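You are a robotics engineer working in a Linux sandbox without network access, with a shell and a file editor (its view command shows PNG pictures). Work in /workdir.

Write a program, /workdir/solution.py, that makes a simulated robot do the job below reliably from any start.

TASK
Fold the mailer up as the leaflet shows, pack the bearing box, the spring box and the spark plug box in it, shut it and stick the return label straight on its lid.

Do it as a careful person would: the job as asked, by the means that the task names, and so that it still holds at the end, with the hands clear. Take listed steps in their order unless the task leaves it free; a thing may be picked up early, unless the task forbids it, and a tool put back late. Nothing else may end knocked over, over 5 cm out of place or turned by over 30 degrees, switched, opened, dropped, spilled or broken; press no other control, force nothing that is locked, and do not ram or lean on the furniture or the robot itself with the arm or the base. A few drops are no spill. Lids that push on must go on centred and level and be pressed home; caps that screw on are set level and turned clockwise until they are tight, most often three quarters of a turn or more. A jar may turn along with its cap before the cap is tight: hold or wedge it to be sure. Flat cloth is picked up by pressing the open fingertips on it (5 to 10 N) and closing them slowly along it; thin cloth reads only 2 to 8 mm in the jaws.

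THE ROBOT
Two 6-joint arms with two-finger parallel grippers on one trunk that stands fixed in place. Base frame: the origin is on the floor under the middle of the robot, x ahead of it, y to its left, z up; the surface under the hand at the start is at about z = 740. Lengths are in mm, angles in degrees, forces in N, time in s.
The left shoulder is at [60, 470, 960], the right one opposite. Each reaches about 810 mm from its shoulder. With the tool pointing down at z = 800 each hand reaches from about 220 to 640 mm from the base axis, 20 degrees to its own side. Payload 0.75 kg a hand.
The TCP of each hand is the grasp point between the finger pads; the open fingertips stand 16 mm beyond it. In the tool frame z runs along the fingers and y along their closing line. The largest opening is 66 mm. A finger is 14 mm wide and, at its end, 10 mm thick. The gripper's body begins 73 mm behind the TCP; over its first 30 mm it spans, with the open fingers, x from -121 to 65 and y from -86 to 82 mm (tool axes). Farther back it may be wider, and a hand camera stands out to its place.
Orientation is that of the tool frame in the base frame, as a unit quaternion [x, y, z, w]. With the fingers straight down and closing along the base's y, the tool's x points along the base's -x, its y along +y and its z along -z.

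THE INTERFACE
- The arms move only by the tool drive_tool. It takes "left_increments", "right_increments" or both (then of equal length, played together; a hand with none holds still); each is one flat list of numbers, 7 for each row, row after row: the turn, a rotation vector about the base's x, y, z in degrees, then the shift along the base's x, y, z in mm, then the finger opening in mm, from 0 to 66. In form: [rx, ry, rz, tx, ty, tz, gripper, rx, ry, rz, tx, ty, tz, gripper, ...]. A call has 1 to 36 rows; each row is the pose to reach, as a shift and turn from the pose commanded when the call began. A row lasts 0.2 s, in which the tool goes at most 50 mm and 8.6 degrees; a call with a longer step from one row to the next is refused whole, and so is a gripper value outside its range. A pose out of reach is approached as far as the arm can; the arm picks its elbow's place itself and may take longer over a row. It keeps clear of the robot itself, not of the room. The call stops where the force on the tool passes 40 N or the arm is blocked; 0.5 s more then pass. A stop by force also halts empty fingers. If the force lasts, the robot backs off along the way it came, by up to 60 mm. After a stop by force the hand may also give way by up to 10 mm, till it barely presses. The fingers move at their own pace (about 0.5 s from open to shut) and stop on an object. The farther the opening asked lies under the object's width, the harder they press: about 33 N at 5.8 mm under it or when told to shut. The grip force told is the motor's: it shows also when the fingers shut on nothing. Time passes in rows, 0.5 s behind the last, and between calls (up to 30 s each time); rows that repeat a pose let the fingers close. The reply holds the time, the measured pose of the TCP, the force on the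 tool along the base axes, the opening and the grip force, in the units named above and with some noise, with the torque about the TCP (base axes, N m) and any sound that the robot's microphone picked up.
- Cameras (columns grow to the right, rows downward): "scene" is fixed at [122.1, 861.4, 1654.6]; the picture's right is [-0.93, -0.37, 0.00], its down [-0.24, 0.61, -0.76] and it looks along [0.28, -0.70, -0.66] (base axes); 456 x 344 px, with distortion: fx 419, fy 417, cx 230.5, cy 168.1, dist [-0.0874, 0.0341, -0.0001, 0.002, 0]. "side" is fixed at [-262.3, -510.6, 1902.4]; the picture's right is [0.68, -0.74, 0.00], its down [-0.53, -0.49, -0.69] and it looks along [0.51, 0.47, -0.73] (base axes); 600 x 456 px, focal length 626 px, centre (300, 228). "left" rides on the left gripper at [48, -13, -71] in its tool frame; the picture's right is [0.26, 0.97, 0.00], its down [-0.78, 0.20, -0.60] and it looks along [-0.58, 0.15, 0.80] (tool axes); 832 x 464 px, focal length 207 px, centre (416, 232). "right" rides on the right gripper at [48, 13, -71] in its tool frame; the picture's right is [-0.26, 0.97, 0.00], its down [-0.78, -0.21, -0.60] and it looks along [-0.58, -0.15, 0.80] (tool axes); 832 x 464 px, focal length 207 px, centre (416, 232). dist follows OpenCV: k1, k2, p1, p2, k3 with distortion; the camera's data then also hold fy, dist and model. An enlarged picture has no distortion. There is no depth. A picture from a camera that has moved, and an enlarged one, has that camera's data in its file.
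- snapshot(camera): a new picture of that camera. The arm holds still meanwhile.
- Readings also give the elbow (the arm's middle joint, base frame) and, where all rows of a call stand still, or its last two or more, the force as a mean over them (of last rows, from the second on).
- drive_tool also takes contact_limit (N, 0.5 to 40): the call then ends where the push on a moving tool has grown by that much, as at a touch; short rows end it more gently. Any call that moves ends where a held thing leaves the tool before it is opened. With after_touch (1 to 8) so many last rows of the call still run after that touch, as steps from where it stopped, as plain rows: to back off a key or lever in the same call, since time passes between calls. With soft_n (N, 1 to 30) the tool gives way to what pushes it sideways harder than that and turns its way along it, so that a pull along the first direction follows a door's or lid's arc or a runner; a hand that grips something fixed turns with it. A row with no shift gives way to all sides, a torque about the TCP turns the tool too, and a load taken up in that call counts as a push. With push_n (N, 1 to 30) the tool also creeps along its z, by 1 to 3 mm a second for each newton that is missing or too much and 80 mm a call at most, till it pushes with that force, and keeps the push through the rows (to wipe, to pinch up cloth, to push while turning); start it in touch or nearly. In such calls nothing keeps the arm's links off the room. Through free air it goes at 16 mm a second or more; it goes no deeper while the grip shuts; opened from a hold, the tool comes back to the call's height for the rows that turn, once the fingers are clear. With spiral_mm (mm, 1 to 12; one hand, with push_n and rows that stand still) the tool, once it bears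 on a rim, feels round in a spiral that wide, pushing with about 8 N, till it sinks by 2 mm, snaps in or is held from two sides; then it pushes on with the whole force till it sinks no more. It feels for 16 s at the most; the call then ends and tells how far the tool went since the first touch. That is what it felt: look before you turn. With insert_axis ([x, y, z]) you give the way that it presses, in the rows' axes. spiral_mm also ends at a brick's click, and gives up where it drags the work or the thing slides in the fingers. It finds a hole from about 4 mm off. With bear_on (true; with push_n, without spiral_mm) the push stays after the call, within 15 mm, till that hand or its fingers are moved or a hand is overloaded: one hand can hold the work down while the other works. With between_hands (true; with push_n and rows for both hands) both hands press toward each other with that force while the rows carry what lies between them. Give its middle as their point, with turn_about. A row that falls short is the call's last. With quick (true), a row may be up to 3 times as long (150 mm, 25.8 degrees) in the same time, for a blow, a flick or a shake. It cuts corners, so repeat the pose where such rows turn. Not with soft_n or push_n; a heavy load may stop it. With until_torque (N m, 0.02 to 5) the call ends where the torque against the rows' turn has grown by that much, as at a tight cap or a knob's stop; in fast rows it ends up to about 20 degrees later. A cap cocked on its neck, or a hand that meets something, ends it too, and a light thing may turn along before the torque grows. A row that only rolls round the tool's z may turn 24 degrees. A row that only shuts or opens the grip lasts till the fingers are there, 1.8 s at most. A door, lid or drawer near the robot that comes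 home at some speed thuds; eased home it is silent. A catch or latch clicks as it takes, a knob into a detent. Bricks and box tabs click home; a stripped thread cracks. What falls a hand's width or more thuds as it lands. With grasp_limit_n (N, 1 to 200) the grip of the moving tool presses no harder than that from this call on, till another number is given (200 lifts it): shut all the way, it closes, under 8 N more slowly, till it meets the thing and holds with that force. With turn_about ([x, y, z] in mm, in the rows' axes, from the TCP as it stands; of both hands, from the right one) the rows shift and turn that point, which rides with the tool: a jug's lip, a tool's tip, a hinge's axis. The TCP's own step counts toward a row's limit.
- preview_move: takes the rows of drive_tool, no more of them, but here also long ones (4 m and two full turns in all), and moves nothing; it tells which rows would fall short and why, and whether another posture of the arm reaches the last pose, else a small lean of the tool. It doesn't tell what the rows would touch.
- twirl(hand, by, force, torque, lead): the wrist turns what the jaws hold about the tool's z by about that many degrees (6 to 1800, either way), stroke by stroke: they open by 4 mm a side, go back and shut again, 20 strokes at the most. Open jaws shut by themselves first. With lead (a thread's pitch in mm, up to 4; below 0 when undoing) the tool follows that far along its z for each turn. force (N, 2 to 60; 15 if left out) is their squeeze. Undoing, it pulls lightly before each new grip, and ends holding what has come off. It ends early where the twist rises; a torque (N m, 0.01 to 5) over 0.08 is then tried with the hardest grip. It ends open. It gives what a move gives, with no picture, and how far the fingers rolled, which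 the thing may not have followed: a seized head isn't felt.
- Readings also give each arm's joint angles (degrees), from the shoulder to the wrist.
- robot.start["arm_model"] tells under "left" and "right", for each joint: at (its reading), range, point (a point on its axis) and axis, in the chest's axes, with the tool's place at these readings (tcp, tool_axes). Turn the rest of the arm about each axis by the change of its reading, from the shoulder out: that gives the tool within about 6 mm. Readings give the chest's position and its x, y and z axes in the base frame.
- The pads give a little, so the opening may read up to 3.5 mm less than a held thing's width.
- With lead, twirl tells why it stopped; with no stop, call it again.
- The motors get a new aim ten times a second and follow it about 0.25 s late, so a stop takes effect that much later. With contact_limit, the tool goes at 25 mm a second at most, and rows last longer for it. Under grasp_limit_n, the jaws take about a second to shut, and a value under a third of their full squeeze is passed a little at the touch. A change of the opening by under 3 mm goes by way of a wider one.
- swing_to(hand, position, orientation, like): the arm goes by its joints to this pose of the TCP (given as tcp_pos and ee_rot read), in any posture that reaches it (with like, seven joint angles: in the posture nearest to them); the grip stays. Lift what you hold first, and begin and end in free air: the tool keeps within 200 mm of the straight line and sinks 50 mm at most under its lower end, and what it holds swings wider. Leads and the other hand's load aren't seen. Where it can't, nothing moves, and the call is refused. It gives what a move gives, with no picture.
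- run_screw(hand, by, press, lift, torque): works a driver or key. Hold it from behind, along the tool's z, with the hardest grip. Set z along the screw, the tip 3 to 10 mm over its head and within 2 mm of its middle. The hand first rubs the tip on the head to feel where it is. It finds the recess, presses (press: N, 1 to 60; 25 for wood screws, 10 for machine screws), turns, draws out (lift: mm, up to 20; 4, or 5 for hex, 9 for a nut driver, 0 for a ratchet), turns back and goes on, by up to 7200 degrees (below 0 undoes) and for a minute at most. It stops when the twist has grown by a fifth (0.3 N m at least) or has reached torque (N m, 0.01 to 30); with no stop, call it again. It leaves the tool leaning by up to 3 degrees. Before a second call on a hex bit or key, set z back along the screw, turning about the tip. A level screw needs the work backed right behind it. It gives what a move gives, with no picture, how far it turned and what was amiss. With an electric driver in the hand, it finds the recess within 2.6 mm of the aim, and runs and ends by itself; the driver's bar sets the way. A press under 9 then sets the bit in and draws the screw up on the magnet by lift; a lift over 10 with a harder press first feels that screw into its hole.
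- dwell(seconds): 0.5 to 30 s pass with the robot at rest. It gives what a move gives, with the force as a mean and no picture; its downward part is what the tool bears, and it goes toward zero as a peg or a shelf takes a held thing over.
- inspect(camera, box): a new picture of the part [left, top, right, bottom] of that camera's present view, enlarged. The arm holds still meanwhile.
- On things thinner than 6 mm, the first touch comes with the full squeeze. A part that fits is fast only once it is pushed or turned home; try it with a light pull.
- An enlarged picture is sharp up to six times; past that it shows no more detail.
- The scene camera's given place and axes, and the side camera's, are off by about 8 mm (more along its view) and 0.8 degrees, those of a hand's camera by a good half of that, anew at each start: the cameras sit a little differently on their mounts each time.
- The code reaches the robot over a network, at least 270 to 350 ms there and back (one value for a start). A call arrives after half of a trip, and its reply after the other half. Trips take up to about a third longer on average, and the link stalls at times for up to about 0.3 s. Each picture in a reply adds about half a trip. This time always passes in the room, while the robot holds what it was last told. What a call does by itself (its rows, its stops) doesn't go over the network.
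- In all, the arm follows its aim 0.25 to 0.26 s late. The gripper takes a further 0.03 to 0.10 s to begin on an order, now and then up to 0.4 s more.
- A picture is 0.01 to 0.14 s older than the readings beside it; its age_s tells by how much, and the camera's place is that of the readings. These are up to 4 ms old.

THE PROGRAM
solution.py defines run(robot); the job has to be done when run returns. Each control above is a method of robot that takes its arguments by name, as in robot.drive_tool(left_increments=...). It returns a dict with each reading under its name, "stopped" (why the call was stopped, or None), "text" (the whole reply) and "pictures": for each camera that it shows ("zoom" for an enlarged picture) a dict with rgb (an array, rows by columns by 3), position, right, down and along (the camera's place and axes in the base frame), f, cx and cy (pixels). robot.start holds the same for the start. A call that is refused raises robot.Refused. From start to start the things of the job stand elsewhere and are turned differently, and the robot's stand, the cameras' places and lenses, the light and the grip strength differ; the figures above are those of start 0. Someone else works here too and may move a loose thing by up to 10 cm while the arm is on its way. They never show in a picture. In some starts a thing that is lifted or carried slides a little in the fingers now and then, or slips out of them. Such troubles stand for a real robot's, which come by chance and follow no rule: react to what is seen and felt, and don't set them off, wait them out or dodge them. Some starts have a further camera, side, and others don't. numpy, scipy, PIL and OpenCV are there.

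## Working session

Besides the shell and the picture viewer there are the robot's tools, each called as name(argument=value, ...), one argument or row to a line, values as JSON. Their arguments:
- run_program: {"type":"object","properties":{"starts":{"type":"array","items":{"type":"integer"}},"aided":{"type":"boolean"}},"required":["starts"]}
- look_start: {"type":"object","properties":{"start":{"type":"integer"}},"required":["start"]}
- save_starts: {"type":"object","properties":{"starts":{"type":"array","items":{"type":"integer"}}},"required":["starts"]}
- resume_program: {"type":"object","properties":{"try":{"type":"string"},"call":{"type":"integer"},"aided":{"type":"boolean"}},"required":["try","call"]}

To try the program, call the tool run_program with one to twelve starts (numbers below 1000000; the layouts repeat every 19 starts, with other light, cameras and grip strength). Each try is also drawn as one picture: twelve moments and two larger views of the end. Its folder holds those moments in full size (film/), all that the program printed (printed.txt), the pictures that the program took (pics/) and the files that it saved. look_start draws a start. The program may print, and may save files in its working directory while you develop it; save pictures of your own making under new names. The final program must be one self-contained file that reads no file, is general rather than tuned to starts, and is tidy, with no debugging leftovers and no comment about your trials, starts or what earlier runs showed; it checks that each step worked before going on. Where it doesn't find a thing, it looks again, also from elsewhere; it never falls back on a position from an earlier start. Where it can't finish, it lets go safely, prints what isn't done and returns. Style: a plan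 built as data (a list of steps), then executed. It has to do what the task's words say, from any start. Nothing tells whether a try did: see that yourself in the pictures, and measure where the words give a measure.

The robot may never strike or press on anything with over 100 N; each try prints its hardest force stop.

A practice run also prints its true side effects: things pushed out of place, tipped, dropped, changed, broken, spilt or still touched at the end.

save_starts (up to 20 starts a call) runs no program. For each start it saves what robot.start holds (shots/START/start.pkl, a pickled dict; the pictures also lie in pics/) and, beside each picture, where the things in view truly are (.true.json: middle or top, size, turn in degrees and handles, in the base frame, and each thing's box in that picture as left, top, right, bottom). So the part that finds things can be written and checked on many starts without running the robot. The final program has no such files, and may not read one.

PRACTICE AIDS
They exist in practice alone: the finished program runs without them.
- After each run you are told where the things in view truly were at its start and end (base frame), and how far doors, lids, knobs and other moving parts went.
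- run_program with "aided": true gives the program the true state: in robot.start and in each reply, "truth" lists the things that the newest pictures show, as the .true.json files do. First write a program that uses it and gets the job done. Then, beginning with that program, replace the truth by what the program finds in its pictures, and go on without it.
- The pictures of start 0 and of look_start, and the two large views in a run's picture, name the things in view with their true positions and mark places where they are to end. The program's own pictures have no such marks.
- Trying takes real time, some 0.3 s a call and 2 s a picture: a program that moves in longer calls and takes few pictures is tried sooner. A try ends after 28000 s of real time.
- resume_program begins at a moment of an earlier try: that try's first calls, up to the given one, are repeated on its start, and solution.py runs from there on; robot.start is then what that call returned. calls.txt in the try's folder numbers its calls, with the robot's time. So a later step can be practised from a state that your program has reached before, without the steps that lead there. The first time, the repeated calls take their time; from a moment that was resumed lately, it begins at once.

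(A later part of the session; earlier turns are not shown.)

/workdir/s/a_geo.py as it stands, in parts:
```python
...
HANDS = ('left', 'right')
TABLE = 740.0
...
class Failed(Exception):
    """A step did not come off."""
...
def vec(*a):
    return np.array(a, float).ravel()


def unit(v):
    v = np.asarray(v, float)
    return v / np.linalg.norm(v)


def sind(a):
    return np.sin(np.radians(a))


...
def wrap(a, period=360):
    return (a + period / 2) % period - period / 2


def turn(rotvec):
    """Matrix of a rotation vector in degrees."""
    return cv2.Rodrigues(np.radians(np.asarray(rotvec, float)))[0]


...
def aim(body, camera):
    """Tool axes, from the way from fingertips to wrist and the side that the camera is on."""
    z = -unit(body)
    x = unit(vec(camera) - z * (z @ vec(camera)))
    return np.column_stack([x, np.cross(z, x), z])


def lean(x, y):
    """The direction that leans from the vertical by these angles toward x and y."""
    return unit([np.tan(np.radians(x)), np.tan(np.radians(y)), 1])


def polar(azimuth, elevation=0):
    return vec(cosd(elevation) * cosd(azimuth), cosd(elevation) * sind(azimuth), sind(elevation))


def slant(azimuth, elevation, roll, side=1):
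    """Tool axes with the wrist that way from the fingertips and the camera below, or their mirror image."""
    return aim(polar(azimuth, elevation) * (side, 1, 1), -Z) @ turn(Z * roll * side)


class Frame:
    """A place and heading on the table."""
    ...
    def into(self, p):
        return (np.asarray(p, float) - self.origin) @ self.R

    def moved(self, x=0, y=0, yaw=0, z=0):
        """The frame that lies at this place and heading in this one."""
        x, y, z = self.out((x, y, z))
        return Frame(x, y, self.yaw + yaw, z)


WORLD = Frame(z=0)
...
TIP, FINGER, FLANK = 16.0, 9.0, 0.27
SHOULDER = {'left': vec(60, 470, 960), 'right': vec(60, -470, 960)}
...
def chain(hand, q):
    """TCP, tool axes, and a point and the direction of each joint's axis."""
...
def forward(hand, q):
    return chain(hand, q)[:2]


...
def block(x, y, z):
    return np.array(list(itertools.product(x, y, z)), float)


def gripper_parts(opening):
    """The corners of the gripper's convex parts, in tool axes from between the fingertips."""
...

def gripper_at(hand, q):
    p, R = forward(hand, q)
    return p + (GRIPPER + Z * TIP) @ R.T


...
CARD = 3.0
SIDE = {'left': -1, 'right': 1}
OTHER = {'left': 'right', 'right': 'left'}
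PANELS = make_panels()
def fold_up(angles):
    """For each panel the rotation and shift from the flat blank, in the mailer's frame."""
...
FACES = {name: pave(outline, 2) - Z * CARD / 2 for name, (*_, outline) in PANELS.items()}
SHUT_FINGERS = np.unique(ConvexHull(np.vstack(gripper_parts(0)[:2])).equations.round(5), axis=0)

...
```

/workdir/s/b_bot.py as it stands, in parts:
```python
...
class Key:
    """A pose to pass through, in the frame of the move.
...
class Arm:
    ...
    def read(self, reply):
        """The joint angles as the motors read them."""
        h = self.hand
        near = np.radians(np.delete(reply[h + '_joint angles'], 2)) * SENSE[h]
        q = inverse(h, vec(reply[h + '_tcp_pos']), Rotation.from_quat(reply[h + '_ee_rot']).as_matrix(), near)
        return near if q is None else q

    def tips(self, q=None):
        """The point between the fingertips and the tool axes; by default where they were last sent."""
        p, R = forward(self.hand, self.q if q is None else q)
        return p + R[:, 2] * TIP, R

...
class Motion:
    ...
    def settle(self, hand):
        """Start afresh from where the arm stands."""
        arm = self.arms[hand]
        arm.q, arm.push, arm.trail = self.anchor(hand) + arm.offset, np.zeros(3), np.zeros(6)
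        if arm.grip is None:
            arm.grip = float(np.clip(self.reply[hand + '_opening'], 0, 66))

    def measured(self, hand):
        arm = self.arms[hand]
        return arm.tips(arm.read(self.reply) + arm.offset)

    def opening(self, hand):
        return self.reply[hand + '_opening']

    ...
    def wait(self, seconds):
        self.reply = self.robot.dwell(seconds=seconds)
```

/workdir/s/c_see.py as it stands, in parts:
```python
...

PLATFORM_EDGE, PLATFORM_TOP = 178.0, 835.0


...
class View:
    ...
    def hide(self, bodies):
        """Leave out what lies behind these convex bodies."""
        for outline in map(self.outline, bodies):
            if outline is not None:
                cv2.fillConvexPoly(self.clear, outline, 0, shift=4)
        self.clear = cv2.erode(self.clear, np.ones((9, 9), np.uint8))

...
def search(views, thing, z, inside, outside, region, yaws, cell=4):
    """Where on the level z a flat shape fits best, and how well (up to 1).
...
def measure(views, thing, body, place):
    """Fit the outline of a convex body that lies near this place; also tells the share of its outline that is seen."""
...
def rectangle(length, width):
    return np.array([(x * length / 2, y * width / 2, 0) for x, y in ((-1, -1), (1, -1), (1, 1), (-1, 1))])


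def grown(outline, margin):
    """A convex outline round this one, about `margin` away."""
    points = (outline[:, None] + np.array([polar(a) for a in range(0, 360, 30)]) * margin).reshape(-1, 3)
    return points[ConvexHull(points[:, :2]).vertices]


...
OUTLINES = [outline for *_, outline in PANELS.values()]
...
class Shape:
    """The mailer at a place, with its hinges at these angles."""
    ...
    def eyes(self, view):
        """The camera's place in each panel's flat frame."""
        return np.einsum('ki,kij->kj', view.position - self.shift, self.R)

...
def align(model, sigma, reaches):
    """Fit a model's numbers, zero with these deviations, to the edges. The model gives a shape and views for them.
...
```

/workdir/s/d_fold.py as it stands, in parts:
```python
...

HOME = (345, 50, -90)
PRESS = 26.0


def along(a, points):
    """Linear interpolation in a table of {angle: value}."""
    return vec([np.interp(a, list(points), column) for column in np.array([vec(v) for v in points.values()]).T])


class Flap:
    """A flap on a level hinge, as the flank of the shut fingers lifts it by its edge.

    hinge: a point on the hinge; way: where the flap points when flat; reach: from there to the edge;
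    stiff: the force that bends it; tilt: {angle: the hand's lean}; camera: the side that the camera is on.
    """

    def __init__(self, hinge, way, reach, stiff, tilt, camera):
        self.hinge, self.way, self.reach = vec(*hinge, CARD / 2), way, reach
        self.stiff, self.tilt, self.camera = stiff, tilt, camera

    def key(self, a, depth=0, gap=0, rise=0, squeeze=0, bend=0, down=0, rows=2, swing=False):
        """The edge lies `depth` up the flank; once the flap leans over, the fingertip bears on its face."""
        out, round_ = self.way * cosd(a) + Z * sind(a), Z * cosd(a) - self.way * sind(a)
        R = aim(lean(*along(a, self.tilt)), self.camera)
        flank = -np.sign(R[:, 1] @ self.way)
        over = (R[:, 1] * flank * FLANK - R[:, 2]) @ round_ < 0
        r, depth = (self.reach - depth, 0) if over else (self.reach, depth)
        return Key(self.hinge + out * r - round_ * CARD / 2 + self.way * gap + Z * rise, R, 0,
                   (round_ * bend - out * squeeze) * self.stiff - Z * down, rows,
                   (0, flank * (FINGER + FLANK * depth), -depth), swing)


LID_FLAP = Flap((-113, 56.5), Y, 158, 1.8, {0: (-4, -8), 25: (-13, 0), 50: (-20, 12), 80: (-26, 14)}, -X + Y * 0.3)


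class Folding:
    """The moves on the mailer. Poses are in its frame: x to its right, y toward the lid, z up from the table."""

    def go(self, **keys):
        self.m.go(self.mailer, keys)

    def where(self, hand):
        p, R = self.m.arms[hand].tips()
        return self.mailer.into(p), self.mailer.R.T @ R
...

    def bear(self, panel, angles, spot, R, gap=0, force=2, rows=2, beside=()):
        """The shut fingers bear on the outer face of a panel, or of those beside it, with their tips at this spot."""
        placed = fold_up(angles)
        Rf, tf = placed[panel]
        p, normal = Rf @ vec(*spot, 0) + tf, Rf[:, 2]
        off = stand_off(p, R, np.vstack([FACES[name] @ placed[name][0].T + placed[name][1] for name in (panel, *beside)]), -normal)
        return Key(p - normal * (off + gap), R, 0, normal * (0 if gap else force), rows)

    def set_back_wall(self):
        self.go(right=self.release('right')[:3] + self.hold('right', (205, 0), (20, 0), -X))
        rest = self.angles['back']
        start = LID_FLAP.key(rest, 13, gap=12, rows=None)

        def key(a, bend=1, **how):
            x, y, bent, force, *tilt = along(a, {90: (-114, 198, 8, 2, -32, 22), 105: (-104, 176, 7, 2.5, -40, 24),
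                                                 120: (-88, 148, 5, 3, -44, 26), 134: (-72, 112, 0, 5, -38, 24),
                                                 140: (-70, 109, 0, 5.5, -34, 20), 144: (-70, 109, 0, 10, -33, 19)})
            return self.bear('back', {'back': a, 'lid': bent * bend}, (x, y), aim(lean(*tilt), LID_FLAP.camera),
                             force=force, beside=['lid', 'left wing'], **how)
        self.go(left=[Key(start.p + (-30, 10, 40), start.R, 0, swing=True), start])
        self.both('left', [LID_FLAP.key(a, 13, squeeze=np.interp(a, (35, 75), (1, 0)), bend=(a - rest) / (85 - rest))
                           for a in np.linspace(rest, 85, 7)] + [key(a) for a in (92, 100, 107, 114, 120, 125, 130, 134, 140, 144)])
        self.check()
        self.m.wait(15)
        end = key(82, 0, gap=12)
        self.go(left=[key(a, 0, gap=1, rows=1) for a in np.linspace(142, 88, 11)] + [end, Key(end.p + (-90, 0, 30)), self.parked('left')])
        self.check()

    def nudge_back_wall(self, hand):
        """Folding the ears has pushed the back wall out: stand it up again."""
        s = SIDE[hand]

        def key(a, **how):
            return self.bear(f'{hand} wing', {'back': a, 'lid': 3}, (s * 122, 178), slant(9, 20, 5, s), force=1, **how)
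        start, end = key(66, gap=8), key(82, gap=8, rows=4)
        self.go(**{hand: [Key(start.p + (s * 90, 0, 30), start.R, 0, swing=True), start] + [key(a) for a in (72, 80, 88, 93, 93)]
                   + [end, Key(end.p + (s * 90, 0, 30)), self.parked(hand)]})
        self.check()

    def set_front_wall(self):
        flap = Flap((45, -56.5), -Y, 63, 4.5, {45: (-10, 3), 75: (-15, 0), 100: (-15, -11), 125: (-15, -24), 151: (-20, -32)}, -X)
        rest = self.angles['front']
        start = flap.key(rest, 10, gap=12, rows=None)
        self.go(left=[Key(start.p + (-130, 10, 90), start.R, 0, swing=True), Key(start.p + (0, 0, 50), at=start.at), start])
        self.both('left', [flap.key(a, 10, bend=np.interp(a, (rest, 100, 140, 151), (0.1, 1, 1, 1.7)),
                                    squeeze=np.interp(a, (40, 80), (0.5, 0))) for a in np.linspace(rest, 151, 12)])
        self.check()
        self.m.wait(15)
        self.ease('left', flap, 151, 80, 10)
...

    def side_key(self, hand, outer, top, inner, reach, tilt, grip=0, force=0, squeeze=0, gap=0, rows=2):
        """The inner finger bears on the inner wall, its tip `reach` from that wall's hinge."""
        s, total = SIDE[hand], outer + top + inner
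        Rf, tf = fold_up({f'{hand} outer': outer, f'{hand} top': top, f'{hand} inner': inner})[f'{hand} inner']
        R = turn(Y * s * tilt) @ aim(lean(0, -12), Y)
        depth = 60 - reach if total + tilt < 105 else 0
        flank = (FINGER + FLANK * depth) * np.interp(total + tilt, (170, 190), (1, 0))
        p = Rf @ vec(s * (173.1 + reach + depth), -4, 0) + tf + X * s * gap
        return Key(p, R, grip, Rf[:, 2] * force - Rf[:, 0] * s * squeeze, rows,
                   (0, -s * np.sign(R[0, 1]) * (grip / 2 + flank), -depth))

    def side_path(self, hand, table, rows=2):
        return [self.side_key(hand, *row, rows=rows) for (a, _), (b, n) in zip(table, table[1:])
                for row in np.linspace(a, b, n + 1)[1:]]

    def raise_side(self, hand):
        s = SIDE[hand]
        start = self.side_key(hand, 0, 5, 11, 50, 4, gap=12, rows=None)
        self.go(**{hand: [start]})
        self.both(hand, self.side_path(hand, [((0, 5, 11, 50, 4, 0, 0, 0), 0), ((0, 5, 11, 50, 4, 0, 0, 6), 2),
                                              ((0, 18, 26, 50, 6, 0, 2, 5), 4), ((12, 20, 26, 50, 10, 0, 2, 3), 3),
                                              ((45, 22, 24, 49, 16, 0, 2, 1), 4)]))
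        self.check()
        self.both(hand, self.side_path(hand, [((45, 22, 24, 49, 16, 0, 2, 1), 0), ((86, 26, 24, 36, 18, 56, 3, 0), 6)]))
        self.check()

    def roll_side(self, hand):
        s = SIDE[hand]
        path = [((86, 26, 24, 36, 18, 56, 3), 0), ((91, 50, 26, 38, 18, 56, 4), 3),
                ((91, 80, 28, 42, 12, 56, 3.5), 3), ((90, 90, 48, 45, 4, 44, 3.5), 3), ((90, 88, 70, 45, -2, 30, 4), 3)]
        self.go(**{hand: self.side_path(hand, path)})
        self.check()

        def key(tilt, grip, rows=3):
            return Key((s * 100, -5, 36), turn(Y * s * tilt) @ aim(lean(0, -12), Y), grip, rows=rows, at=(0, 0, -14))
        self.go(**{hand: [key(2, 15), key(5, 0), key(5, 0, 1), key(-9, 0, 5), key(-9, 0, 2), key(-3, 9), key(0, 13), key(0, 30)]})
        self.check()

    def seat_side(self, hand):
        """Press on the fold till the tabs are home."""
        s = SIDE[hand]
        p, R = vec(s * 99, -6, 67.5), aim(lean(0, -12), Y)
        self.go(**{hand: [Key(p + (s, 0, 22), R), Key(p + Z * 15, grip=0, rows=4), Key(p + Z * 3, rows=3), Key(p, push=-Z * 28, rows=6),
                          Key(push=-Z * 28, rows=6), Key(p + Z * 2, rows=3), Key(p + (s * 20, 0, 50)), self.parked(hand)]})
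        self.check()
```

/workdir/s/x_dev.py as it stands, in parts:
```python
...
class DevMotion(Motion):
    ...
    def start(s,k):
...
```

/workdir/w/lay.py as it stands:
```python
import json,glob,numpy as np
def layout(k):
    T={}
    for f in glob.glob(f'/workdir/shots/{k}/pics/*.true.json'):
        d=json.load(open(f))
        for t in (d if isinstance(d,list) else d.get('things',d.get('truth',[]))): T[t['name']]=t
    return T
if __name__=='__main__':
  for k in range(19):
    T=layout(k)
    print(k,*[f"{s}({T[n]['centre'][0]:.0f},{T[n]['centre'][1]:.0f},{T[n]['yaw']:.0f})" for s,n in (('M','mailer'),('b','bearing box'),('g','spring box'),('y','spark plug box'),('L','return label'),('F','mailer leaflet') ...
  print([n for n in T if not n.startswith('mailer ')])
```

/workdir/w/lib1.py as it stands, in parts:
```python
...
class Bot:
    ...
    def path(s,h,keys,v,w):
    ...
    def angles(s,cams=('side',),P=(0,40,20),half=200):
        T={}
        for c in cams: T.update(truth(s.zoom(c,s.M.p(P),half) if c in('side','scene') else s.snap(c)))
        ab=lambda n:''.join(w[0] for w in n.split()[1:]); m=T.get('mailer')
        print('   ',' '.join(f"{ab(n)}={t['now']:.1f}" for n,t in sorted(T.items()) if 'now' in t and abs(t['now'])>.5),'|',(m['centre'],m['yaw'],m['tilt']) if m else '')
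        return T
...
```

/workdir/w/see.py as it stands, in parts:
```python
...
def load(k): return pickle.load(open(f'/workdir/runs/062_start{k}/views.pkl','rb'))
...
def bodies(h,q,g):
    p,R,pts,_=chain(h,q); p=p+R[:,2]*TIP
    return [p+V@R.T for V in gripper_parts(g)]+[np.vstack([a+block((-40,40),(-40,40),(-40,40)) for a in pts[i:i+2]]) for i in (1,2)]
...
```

```bash
cd /workdir && df -h . | tail -1 && du -sh runs && rm -f w/fits.pkl && cat > w/t5.py <<'E'
import sys; sys.path.insert(0,'w')
from lay import *
import pickle
for k in range(19):
    S=pickle.load(open(f'shots/{k}/start.pkl','rb'))
    T=layout(k); print(k,list(S['pictures']),[ (n,t['centre'],t['yaw']) for n,t in T.items() if 'leaf' in n or 'feeder' in n])
for k in (0,2,5,10,11,13,14,16): print(k,open(f'runs/062_start{k}/printed.txt').read()[-300:])
E
python3 w/t5.py; ls shots/0 shots/0/pics; python3 -c "
import json;d=json.load(open('/workdir/shots/0/pics/000_side.true.json'));print(json.dumps(d)[:1500])"
```

```text
/dev/vda        252G  3.0G   79G   4% /
1.5G	runs
0 ['scene', 'right', 'left', 'side'] []
1 ['scene', 'right', 'left', 'side'] []
2 ['scene', 'right', 'left', 'side'] []
3 ['scene', 'right', 'left', 'side'] []
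4 ['scene', 'right', 'left', 'side'] []
5 ['scene', 'right', 'left', 'side'] []
6 ['scene', 'right', 'left', 'side'] []
7 ['scene', 'right', 'left', 'side'] []
8 ['scene', 'right', 'left', 'side'] []
9 ['scene', 'right', 'left', 'side'] []
10 ['scene', 'right', 'left', 'side'] []
11 ['scene', 'right', 'left', 'side'] []
12 ['scene', 'right', 'left', 'side'] []
13 ['scene', 'right', 'left', 'side'] []
14 ['scene', 'right', 'left', 'side'] []
15 ['scene', 'right', 'left', 'side'] []
16 ['scene', 'right', 'left', 'side'] []
17 ['scene', 'right', 'left', 'side'] []
18 ['scene', 'right', 'left', 'side'] []
0 {'mailer leaflet': ([801.0, 41.0, 873.0], -91.0)}

2 label the right hand cannot reach [ 636. -418.  895.]
{'mailer leaflet': ([787.0, 62.0, 873.0], -83.0)}

5 spark plug box the left hand cannot reach [670. 286. 850.]
{}

10 label the right hand cannot reach [ 613. -310.  895.]
{'mailer leaflet': ([761.0, 61.0, 873.0], -86.0)}

11 {'mailer leaflet': ([688.0, 77.0, 873.0], -86.0)}

13 {'mailer leaflet': ([761.0, 181.0, 873.0], -86.0)}

14 bearing box the left hand cannot reach [742. 273. 850.]
{}

16 {'mailer leaflet': ([791.0, -37.0, 873.0], -82.0)}

shots/0:
pics
start.pkl

shots/0/pics:
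000_left.json
000_left.png
000_left.true.json
000_right.json
000_right.png
000_right.true.json
000_scene.json
000_scene.png
000_scene.true.json
000_side.json
000_side.png
000_side.true.json
{"time_s": 0.0, "things": [{"name": "mailer", "centre": [374.0, -22.0, 741.0], "size": [206.0, 113.0, 3.0], "yaw": -84.0, "tilt": 0, "foot_top_z": [740.0, 743.0], "box": [277, 292, 369, 373]}, {"name": "bearing box", "centre": [595.0, 392.0, 749.0], "size": [54.0, 54.0, 19.0], "yaw": -48.0, "tilt": 0, "foot_top_z": [740.0, 759.0], "box": [256, 183, 277, 201]}, {"name": "mailer inside", "top": [378.0, -21.0, 743.0], "size": [162.0, 86.0], "yaw": -84.0}, {"name": "spring box", "centre": [424.0, 280.0, 749.0], "size": [75.0, 46.0, 18.0], "yaw": 48.0, "tilt": 0, "foot_top_z": [740.0, 758.0], "box": [241, 234, 261, 262]}, {"name": "spark plug box", "centre": [605.0, 232.0, 751.0], "size": [88.0, 24.0, 22.0], "yaw": 101.0, "tilt": 0, "foot_top_z": [740.0, 762.0], "box": [297, 207, 331, 227]}, {"name": "return label", "centre": [554.0, -312.0, 815.0], "size": [70.0, 80.0, 0.0], "yaw": -120.0, "tilt": 0, "foot_top_z": [814.0, 816.0], "box": [469, 318, 520, 355]}, {"name": "mailer front wall", "centre": [287.0, -30.0, 741.0], "moves": "turns", "axis": [-0.1, 1.0, 0.0], "pivot": [318.0, -27.0, 741.0], "now": 0.0, "shut_open": [90.0, 0.0], "box": [260, 324, 353, 394]}, {"name": "mailer right outer wall", "centre": [388.0, -156.0, 741.0], "moves": "turns", "axis": [-1.0, -0.1, 0.0], "pivot": [384.0, -125.0, 741.0], "now": -0.0, "shut_open": [90.0, 0.0], "box": [354, 355, 384, 390]}, {"name": "mailer right front ear", "centre": [300.0, -155.0, 741.0], "handles": [[306.0, -174.0, 741.0]], 
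```

```bash
cd /workdir && cp -r s old/s_062 && python3 - <<'E'
s=open('s/c_see.py').read()
s=s.replace("""PLATFORM_EDGE, PLATFORM_TOP = 178.0, 835.0
""","""PLATFORM = block((-150, 178), (-620, 620), (770, 835))
ARM_ERRORS = vec([1.5] * 6 + [0.45] * 3 + [3] * 3 + [0.5])
""")
s+='''

class Shot(View):
    """A hand camera's picture, with the robot's own parts left out."""

    def __init__(self, motion, hand):
        super().__init__(motion.robot.snapshot(camera=hand)['pictures'][hand])
        self.hand, self.q = hand, motion.arms[hand].read(motion.reply)
        p, R = forward(hand, self.q)
        self.mount = R.T @ self.R, (self.position - p) @ R
        self.hide(motion.bodies(hand)[:2] + motion.bodies(OTHER[hand]) + [PLATFORM])

    def corrected(self, errors):
        """The picture's true place, given the errors of the joints (6) and of the camera's mount (6), and its blur."""
        view, (p, R) = copy.copy(self), forward(self.hand, self.q + np.radians(errors[:6]))
        view.R, view.position = R @ turn(errors[6:9]) @ self.mount[0], p + R @ (self.mount[1] + errors[9:12])
        view.swell = errors[12]
        return view


def calibrate(shots):
    """From many pictures of the flat blank: its place, and the errors of both arms and their cameras."""
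    rough, score = search(shots, 'mailer', TABLE, OUTLINES, [grown(outline, 30) for outline in OUTLINES],
                          ((180, 600), (-280, 250)), range(0, 360, 5), 8)

    def model(x):
        errors = dict(zip(HANDS, x[3:].reshape(2, -1)))
        return Shape(rough.moved(*x[:3]), {}), [shot.corrected(errors[shot.hand]) for shot in shots]
    x, _, hits = align(model, np.r_[30, 30, 8, ARM_ERRORS, ARM_ERRORS], (40, 28, 20, 14, 10, 7, 5, 3, 2, 2))
    if score < 0.3 or np.median(hits) < 0.7:
        raise Failed('the flat mailer is not to be seen')
    return rough.moved(*x[:3]), dict(zip(HANDS, x[3:].reshape(2, -1)))
'''
open('s/c_see.py','w').write(s)

s=open('s/b_bot.py').read()
s=s.replace('''    def opening(self, hand):
''','''    def bodies(self, hand):
        """The convex parts of the gripper and the arm, where the readings put them."""
        p, R, joints, _ = chain(hand, self.arms[hand].read(self.reply))
        cube = block(*[(-42, 42)] * 3)
        return ([p + (part + Z * TIP) @ R.T for part in gripper_parts(self.opening(hand))]
                + [np.vstack([joints[i] + cube, joints[i + 1] + cube]) for i in (1, 2)])

    def opening(self, hand):
''')
s=s.replace('''    def measured(self, hand):
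''','''    def verify(self, hand):
        """In free air: start afresh if the arm is not where it was sent."""
        arm = self.arms[hand]
        if arm.adrift or np.linalg.norm(self.measured(hand)[0] - arm.tips()[0]) > 5:
            self.settle(hand)

    def measured(self, hand):
''')
open('s/b_bot.py','w').write(s)

s=open('s/a_geo.py').read()
s=s.replace('''def gripper_at(hand, q):''','''def faces(corners):
    return np.unique(ConvexHull(corners).equations.round(5), axis=0)


def distance(points, bodies):
    """How near the points come to these convex bodies, at the least."""
    return min((points @ planes[:, :3].T + planes[:, 3]).max(1).min() for planes in map(faces, bodies))


def filled(parts):
    """Points all over these convex parts."""
    return np.vstack([np.linspace(a, b, int(np.linalg.norm(b - a) / 15) + 2)
                      for part in parts for a, b in itertools.combinations(part, 2)])


def gripper_at(hand, q):''')
s=s.replace("SHUT_FINGERS = np.unique(ConvexHull(np.vstack(gripper_parts(0)[:2])).equations.round(5), axis=0)","SHUT_FINGERS = faces(np.vstack(gripper_parts(0)[:2]))")
open('s/a_geo.py','w').write(s)
E
cat > s/c_watch.py <<'E'


# ---------------------------------------------------------------- keeping track of things

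BOXES = {'bearing box': (54, 54, 19), 'spring box': (75, 46, 18), 'spark plug box': (88, 24, 22)}
LABEL, FEEDER_TOP = rectangle(70, 80), 75.0
FEEDER = block((-62, 62), (-42, 104), (-FEEDER_TOP, 2))
LEAFLET = np.vstack([block((-215, 215), (-3, 195), [0]), block((-215, 215), [132], [268])])
FAR_EYES = [(340, 260, 360, -90), (500, 300, 260, -40), (420, 290, 280, 165), (510, 270, 260, 70)]
NEAR_EYES = [(265, 30, 290, -95), (250, 30, 285, 136), (290, 135, 320, 20), (260, 75, 305, -40)]


def box_body(name):
    length, width, height = BOXES[name]
    return block((-length / 2, length / 2), (-width / 2, width / 2), (0, height))


def gaze(hand, x, y, height, roll, target=(375, 0)):
    """Put the camera here and point it at a spot on the table; y counts toward the hand's own side."""
    out = -SIDE[hand]
    eye = vec(x, out * y, TABLE + height)
    R = aim(eye - (target[0], out * target[1], TABLE), polar(out * roll)) @ turn(Y * 14)
    return Key(eye - R @ vec(48, -out * 13, -87), R, 66, swing=True)


class Watching:
    """What is known of the things on the table, and how it is brought up to date.

    Poses on the mailer are in its frame: x to its right, y toward the lid, z up from the table.
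    """

    def __init__(self, motion):
        self.m, self.errors = motion, None
        self.mailer = self.label = self.leaflet = None
        self.angles, self.boxes, self.views = dict.fromkeys(list(PANELS)[1:], 0.0), {}, []
        self.held, self.fresh = None, False

    def go(self, frame=None, carrying=False, **keys):
        self.fresh = False
        self.m.go(frame or self.mailer, keys, carrying)

    def where(self, hand):
        p, R = self.m.arms[hand].tips()
        return self.mailer.into(p), self.mailer.R.T @ R

    def shoot(self, *hands):
        self.m.wait(0.5)
        shots = [Shot(self.m, hand) for hand in hands]
        return [shot.corrected(self.errors[shot.hand]) for shot in shots] if self.errors else shots

    def shoot_from(self, **eyes):
        self.go(WORLD, **{hand: [gaze(hand, *eye)] for hand, eye in eyes.items()})
        return self.shoot(*eyes)

    def overview(self):
        eye = 400, 330, 420, 180, (480, 250)
        return self.shoot_from(left=eye, right=eye)

    def survey(self):
        """Look at the flat blank from all round, which also shows the errors of the arms' readings; find the rest."""
        self.errors = None
        shots = self.overview()
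        for left, right in [*zip(FAR_EYES, NEAR_EYES), *zip(NEAR_EYES[::-1], FAR_EYES[::-1]), (FAR_EYES[0],) * 2]:
            shots += self.shoot_from(left=left, right=right)
        self.mailer, self.errors = calibrate(shots)
        for hand, arm in self.m.arms.items():
            arm.offset = np.radians(self.errors[hand][:6])
            self.m.settle(hand)
        views = [shot.corrected(self.errors[shot.hand]) for shot in shots]
        self.leaflet, score = search(views, 'paper', TABLE, [rectangle(420, 16) + Y * 8], [rectangle(480, 40) - Y * 4],
                                     ((520, 900), (-250, 350)), range(-112, -67, 2))
        if score < 0.4:
            raise Failed('the leaflet is not to be seen')
        self.find_label(views)
        for name in BOXES:
            self.find_box(name, views)

    def find_label(self, views):
        place, score = search(views, 'paper', TABLE + FEEDER_TOP, [LABEL], [grown(LABEL, 20)],
                              ((230, 760), (-600, -150)), range(-156, -22, 4))
        if score < 0.35:
            raise Failed('the label is not to be seen')
        self.label = measure(views, 'paper', LABEL, place.moved(z=FEEDER_TOP))[0]

    def find_box(self, name, views):
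        length, width, height = BOXES[name]
        outline = rectangle(length, width)
        place, score = search(views, name, TABLE + height * 0.8, [outline], [grown(outline, 20)],
                              ((170, 850), (-450, 700)), range(0, 180, 6))
        if score < 0.3:
            raise Failed(f'the {name} is not to be seen')
        self.boxes[name], seen = measure(views, name, box_body(name), place)
        return seen

    def obstacles(self):
        return [self.leaflet.out(LEAFLET), self.label.out(FEEDER), PLATFORM + (10, 0, 10)]

    def parked(self, hand):
        """Clear of the mailer, with the camera on it."""
        s, square = SIDE[hand], turn(Z * (-90 - self.mailer.yaw))
        return Key(square @ (s * 215, -55, 245), square @ aim(lean(s * 24, -8), X * s + Y * 0.2), 66, swing=True)

    def free_hands(self):
        return [hand for hand in HANDS if not self.held or self.held[0] != hand]

    def look(self, hinges=()):
        """Park the free hands and see where the mailer is and how it is folded; these hinges may be at any angle."""
        hands = self.free_hands()
        self.go(**{hand: [self.parked(hand)] for hand in hands})
        self.views = self.shoot(*hands)
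        for hand in hands:
            self.m.verify(hand)
        self.track(hinges)
        self.fresh = True
E
python3 - <<'E'
s=open('/workdir/s/d_fold.py').read()
a=s.index('class Folding'); head=s[:a]
head=head.replace("HOME = (345, 50, -90)\nPRESS = 26.0\n","""PRESS = 26.0
DRAG_SPOTS = {'tuck': [(-45, 258), (45, 258)], 'front': [(-45, -88), (45, -88)],
              **{f'{hand} {name}': [(s * x, y)] for hand, s in SIDE.items()
                 for name, x, y in (('inner', 203, 0), ('wing', 118, 183), ('front ear', 126, -84))}}
""")
head=head.replace('''    hinge: a point on the hinge; way''','''    panel: where the edge is; hinge: a point on the hinge; way''').replace('''; reach: from there to the edge;
    stiff''',''';
    reach: from there to the edge; stiff''').replace("{angle: the hand's lean}; camera","{angle: the hand's lean};\n    camera")
head=head.replace('''    def __init__(self, hinge, way, reach, stiff, tilt, camera):
        self.hinge, self.way, self.reach = vec(*hinge, CARD / 2), way, reach
        self.stiff, self.tilt, self.camera = stiff, tilt, camera
''','''    def __init__(self, panel, hinge, way, reach, stiff, tilt, camera):
        self.panel, self.hinge, self.way, self.reach = panel, vec(*hinge, CARD / 2), way, reach
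        self.stiff, self.tilt, self.camera = stiff, tilt, camera

    def angle(self, angles):
        """How far round the hinge the edge has come."""
        R, t = fold_up(angles)[self.panel]
        edge = R @ (self.hinge + self.way * self.reach) + t - self.hinge
        return np.degrees(np.arctan2(edge[2], edge @ self.way))
''')
head=head[:head.index('LID_FLAP =')]+'''LID_FLAP = Flap('left wing', (-113, 56.5), Y, 158, 1.8, {0: (-4, -8), 25: (-13, 0), 50: (-20, 12), 80: (-26, 14)}, -X + Y * 0.3)
FRONT_FLAP = Flap('front', (88, -56.5), -Y, 63, 4.5, {0: (0, 10), 34: (3, 8), 60: (9, 5), 100: (18, -5)}, X)
FRONT_WALL = Flap('front', (45, -56.5), -Y, 63, 4.5,
                  {45: (-10, 3), 75: (-15, 0), 100: (-15, -11), 125: (-15, -24), 151: (-20, -32)}, -X)
SIDE_FLAP = {hand: Flap(f'{hand} inner', (s * 169.7, -2), s * X, 63.3, 2.5, {0: (-s * 9, 0), 52: (-s * 7, 0)}, Y)
             for hand, s in SIDE.items()}


'''
body='''class Holding(Watching):
    """One hand keeps the mailer in place while the other works. A hold is (hand, the way to hold, its details)."""

    def press(self, hand, spot, tilt, camera):
        """Press the blank to the table at this spot."""
        body, p = lean(*tilt), vec(*spot, CARD + 1.5)
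        R = aim(body, camera)
        return [Key((SIDE[hand] * 190, -25, 110), R, 0, swing=True), Key(p + body * 80 + Z * 8), Key(p + Z * 8),
                Key(p, rows=2), Key(p, push=-Z * PRESS, rows=3)]

    def clamp(self, hand, x=42, tilt=36):
        """Take the front wall in the jaws and press the tray to the table with it."""
        s = SIDE[hand]
        body = lean(s * tilt, 0)
        p, R = vec(s * x, -56.5, 45), aim(body, -s * X)
        return [Key((s * 190, -100, 150), R, 44, swing=True), Key(p + body * 70 - Y * 44), Key(p + body * 50 - Y * 4),
                Key(p - Y * 4), Key(p, grip=0, rows=5), Key(rows=2), Key(push=-Z * 15, rows=3)]

    def steady(self, hand):
        """Press on top of a side wall, clear of the lid and its wing."""
        s = SIDE[hand]
        p, R = vec(s * 103, 0, 67.5), aim(lean(s * 38, 0), -s * X)
        return [Key(p + (s * 90, -20, 80), R, 0, swing=True), Key(p + (s * 8, 0, 25)), Key(p + Z * 3, rows=3),
                Key(p, push=(-s * 4, 0, -24), rows=4)]

    def let_go(self):
        if not self.held:
            return
        (hand, how, *_), self.held = self.held, None
        s, (p, R) = SIDE[hand], self.where(hand)
        if how == 'clamp':
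            keys = [Key(rows=3), Key(grip=24, rows=3), Key(p - R[:, 2] * 50, rows=4), Key(p - R[:, 2] * 70 - Y * 44),
                    Key((s * 190, -100, 150))]
        else:
            keys = [Key(rows=2), Key(p + Z * 12, rows=2), Key(p + Z * 12 - R[:, 2] * 80), Key((s * 190, -25, 140))]
        self.go(**{hand: keys})

    def secure(self, hold):
        """Have the mailer held this way or not at all, and know where it is."""
        if hold != self.held:
            self.let_go()
        if not self.fresh:
            self.look()
        if hold != self.held:
            (hand, how, *details), before = hold, self.mailer
            self.held = hold
            self.go(**{hand: getattr(self, how)(hand, *details)})
            self.look()
            if np.linalg.norm(self.mailer.origin - before.origin) > 10 or abs(wrap(self.mailer.yaw - before.yaw)) > 6:
                raise Failed('the mailer has moved')
            if how == 'clamp' and self.m.opening(hand) > 8:
                raise Failed('the front wall is not between the jaws')

    def both(self, hand, keys, inward=0):
        """Play these keys while the holding hand takes up their sideways push."""
        press = Z * self.m.arms[OTHER[hand]].push[2] + inward
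        self.go(**{hand: keys, OTHER[hand]: [Key(push=press - k.push * (0.8, 0.8, 0), rows=k.rows) for k in keys]})


class Sliding(Holding):
    """Moving the blank over the table."""

    def station(self, stage):
        """Where the mailer is to lie at a stage of the work: within reach, and clear of the leaflet and the feeder."""
        x, y, yaw = {'back': (360, 30, -90), 'front': (355, 50, -69), 'tray': (370, 20, -92)}[stage]
        if stage == 'back':
            while x > 280 and self.leaflet.into(Frame(x, y, yaw).out(PANELS['tuck'][3]))[:, 1].max() > -18:
                x -= 5
        while y < 90 and distance(Frame(x, y, yaw).out(FACES['right inner']), [self.label.out(FEEDER)]) < 25:
            y += 5
        return Frame(x, y, yaw)

    def glide(self, goal, part, steps):
        """The blank's places on this part of the way to the goal, as it turns about its middle."""
        a, b, spin = self.mailer.moved(y=50), goal.moved(y=50), wrap(goal.yaw - self.mailer.yaw)
        return [Frame(*(a.origin + (b.origin - a.origin) * t)[:2], a.yaw + spin * t).moved(y=-50)
                for t in np.linspace(0, part, steps)]

    def drag_spots(self, places):
        """A spot for each hand that lies flat and stays in easy reach along these places; or None."""
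        placed = fold_up(self.angles)
        paths = [(spot, np.array([place.out((*spot, 0)) for place in places])) for name, spots in DRAG_SPOTS.items()
                 for spot in spots if (placed[name][0] @ (*spot, 0) + placed[name][1])[2] < 4]
        chosen = {}
        for hand in HANDS:
            near = [(spot, -SIDE[hand] * path[:, 1]) for spot, path in paths
                    if path[:, 0].min() > 240 and np.linalg.norm((path - SHOULDER[hand])[:, :2], axis=1).max() < 600]
            chosen[hand] = max(near, key=lambda option: option[1].min(), default=(None, -np.inf))
        return {hand: spot for hand, (spot, _) in chosen.items()} if np.min(chosen['left'][1] + chosen['right'][1]) > 215 else None

    def drag(self, goal):
        """Slide the blank under two fingertips, as far toward the goal as they reach in one go."""
        spin, shift = abs(wrap(goal.yaw - self.mailer.yaw)), np.linalg.norm(goal.origin - self.mailer.origin)
        for part in min(1.15, 60 / (spin + 1)) * 0.85 ** np.arange(14):
            places = self.glide(goal, part, int(part * np.hypot(shift / 4.5, spin / 1.3)) + 3)
            spots = self.drag_spots(places)
            if spots:
                break
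        else:
            raise Failed('no two spots of the blank are in reach')
        keys = {}
        for hand, spot in spots.items():
            path, R = [place.out((*spot, CARD + 3.5)) for place in places], aim(lean(3, -SIDE[hand] * 25), -X)
            pulls = [Key(b, push=unit(b - a + 1e-6) * 11 - Z * 20, rows=1) for a, b in zip(path, path[1:])]
            keys[hand] = [Key(path[0] + Z * 10, R, 0), Key(path[0], rows=2), Key(path[0], push=-Z * 20, rows=3), *pulls,
                          Key(push=pulls[-1].push, rows=2), Key(rows=3), Key(path[-1] + Z * 80)]
        self.go(WORLD, **{hand: [Key(k[0].p + Z * 80, k[0].R, 0, swing=True)] for hand, k in keys.items()})
        self.go(WORLD, **keys)
        self.mailer = self.glide(goal, part * 0.85, 2)[-1]

    def slide(self, stage):
        goal = self.station(stage)
        for _ in range(12):
            miss = goal.origin - self.mailer.origin
            if abs(miss[0]) < 8 and abs(miss[1]) < 12 and abs(wrap(goal.yaw - self.mailer.yaw)) < 3.5:
                return
            self.drag(goal)
            self.look()
        raise Failed('the blank does not slide into place')


class Folding(Sliding):
    """Making a tray of the blank."""

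    def nick(self, hand, flap, squeeze, angle):
        """Slide the fingertip along the table up to the edge and lift it by friction, so that it stays a little up."""
        self.go(**{hand: [flap.key(0, gap=8, rise=90, rows=None, swing=True), flap.key(0, gap=8, rise=8, rows=None),
                          flap.key(0, gap=6, rise=2), flap.key(0, gap=5, down=3)]})
        self.both(hand, [flap.key(0, squeeze=squeeze / 2, down=3, rows=3), flap.key(0, squeeze=squeeze, down=2, rows=2),
                         flap.key(0, squeeze=squeeze)]
                  + [flap.key(a, squeeze=squeeze, bend=min(a / 14, 1)) for a in angle * vec(0.08, 0.18, 0.32, 0.5, 0.75, 1)]
                  + [flap.key(angle * 0.7, squeeze=squeeze * 0.7, bend=0.6), flap.key(angle * 0.45, squeeze=0.5),
                     flap.key(angle * 0.45, gap=12), flap.key(angle * 0.45, gap=15, rise=50, rows=3)])

    def reach_behind(self, hand, flap, depth):
        """Bring the fingertip down behind the raised edge; tells the flap's angle."""
        rest = flap.angle(self.angles)
        self.go(**{hand: [flap.key(rest, depth, gap=14, rise=60, rows=None, swing=True), flap.key(rest, depth, gap=12, rows=None)]})
        return rest

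    def ease(self, hand, flap, start, end, depth):
        """Let the flap come back to rest against the finger, and leave it."""
        self.both(hand, [flap.key(a, depth, rows=1) for a in np.linspace(start, end, int((start - end) / 9) + 2)[1:]]
                  + [flap.key(end, depth, gap=12), flap.key(end, depth, gap=15, rise=depth + 35)])

    def lift(self, hand, flap, angle, depth, squeeze, seconds):
        """Bend a nicked flap on to this angle and keep it there a while."""
        depth = min(depth, flap.reach * sind(flap.angle(self.angles)) - 1.5)
        start = self.reach_behind(hand, flap, depth)
        self.both(hand, [flap.key(start, depth, squeeze=squeeze / 2, rows=3)]
                  + [flap.key(a, depth, squeeze=squeeze * np.interp(a, (35, 75), (1, 0)), bend=min((a - start) / 25, 1))
                     for a in np.linspace(start, angle, int((angle - start) / 11) + 2)[1:]])
        self.m.wait(seconds)
        self.ease(hand, flap, angle, angle * 0.42, depth)

'''
a=s.index('    def bear(self'); b=s.index('    def set_back_wall')
body+=s[a:b]+'''    def set_back_wall(self):
        """Bend the back wall far over, so that it springs back to upright."""
        def key(a, bend=1, **how):
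            x, y, bent, force, *tilt = along(a, {90: (-114, 198, 8, 2, -32, 22), 105: (-104, 176, 7, 2.5, -40, 24),
                                                 120: (-88, 148, 5, 3, -44, 26), 134: (-72, 112, 0, 5, -38, 24),
                                                 140: (-70, 109, 0, 5.5, -34, 20), 144: (-70, 109, 0, 10, -33, 19)})
            return self.bear('back', {'back': a, 'lid': bent * bend}, (x, y), aim(lean(*tilt), LID_FLAP.camera),
                             force=force, beside=['lid', 'left wing'], **how)
        rest = min(self.reach_behind('left', LID_FLAP, 13), 80)
        self.both('left', [LID_FLAP.key(a, 13, squeeze=np.interp(a, (35, 75), (1, 0)), bend=(a - rest) / (85 - rest))
                           for a in np.linspace(rest, 85, 7)] + [key(a) for a in (92, 100, 107, 114, 120, 125, 130, 134, 140, 144)])
        self.m.wait(15)
        end = key(82, 0, gap=12)
        self.go(left=[key(a, 0, gap=1, rows=1) for a in np.linspace(142, 88, 11)] + [end, Key(end.p + (-90, 0, 30))])

    def set_front_wall(self):
        rest = self.reach_behind('left', FRONT_WALL, 10)
        self.both('left', [FRONT_WALL.key(a, 10, bend=np.interp(a, (rest, 100, 140, 151), (0.1, 1, 1, 1.7)),
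                                          squeeze=np.interp(a, (40, 80), (0.5, 0))) for a in np.linspace(rest, 151, 12)])
        self.m.wait(15)
        self.ease('left', FRONT_WALL, 151, 80, 10)

    def push_over(self, hand, key, start, angle):
        """Push a small flap from its angle far over, keep it there and let it come back to square."""
        out, first, last = X * SIDE[hand], key(start, gap=10), key(80, gap=12)
        self.go(**{hand: [Key(first.p + out * 55 + Z * 50, first.R, 0, swing=True), Key(first.p + out * 20 + Z * 10), first]
                   + [key(a) for a in np.linspace(start, angle, 12)]})
        self.m.wait(15)
        self.go(**{hand: [key(a, gap=2, rows=1) for a in np.linspace(angle, 85, 8)] + [last, Key(last.p + out * 60 + Z * 30)]})

    def fold_ear(self, hand, wall):
        s, w, ear = SIDE[hand], 1 if wall == 'back' else -1, f'{hand} {wall} ear'
        poses = {'front': {0: (-1, 47, 50), 80: (-12, 48, 3), 155: (0, 43, 21)},
                 'back': {0: (0, 42, -60), 80: (-20, 42, 6), 155: (-21, 37, -3)}}[wall]

        def key(a, **how):
            return self.bear(ear, {**self.angles, ear: a}, (s * (138 - w * 4), w * 74), slant(*along(a, poses), s), **how)
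        self.push_over(hand, key, self.angles[ear], 155)

    def nudge_back_wall(self, hand):
        """Folding the ears has pushed the back wall out: stand it up again."""
        s = SIDE[hand]

        def key(a, **how):
            return self.bear(f'{hand} wing', {'back': a, 'lid': 3}, (s * 122, 178), slant(9, 20, 5, s), force=1, **how)
        start, end = key(min(66, self.angles['back'] - 4), gap=8), key(82, gap=8, rows=4)
        self.go(**{hand: [Key(start.p + (s * 90, 0, 30), start.R, 0, swing=True), start] + [key(a) for a in (72, 80, 88, 93, 93)]
                   + [end, Key(end.p + (s * 90, 0, 30))]})

'''
a=s.index('    def side_key'); b=s.index('    def raise_side')
body+=s[a:b].replace("def side_path(self, hand, table, rows=2):","def side_path(self, hand, table):").replace("*row, rows=rows)","*row)")+'''    def roll_side(self, hand):
        """Raise the side flap by its edge, roll it over the ears and pinch it till its tabs lock."""
        s, (outer, top, inner) = SIDE[hand], (self.angles[f'{hand} {name}'] for name in ('outer', 'top', 'inner'))
        start = self.side_key(hand, outer, top, inner, 50, 4, gap=12, rows=None)
        self.go(**{hand: [Key(start.p + Z * 80, start.R, 0, at=start.at, swing=True), start]})
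        path = [((outer, top, inner, 50, 4, 0, 0, 0), 0), ((outer, top, inner, 50, 4, 0, 0, 6), 2), ((0, 18, 26, 50, 6, 0, 2, 5), 4),
                ((12, 20, 26, 50, 10, 0, 2, 3), 3), ((45, 22, 24, 49, 16, 0, 2, 1), 4), ((86, 26, 24, 36, 18, 56, 3, 0), 6),
                ((91, 50, 26, 38, 18, 56, 4, 0), 3), ((91, 80, 28, 42, 12, 56, 3.5, 0), 3), ((90, 90, 48, 45, 4, 44, 3.5, 0), 3),
                ((90, 88, 70, 45, -2, 30, 4, 0), 3)]
        self.both(hand, self.side_path(hand, path[:6]))
        self.go(**{hand: self.side_path(hand, path[5:])})

        def key(tilt, grip, rows=3):
            return Key((s * 100, -5, 36), turn(Y * s * tilt) @ aim(lean(0, -12), Y), grip, rows=rows, at=(0, 0, -14))
        self.go(**{hand: [key(2, 15), key(5, 0), key(5, 0, 1), key(-9, 0, 5), key(-9, 0, 2), key(-3, 9), key(0, 13), key(0, 30)]})
        self.seat_side(hand)

    def seat_side(self, hand):
        """Press on the fold till the tabs are home."""
        s = SIDE[hand]
        p, R = vec(s * 99, -6, 67.5), aim(lean(0, -12), Y)
        self.go(**{hand: [Key(p + (s, 0, 22), R), Key(p + Z * 15, grip=0, rows=4), Key(p + Z * 3, rows=3), Key(p, push=-Z * 28, rows=6),
                          Key(push=-Z * 28, rows=6), Key(p + Z * 2, rows=3), Key(p + (s * 20, 0, 50))]})
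'''
open('/workdir/s/d_fold.py','w').write(head+body)
E
```

```text
(no output)
```

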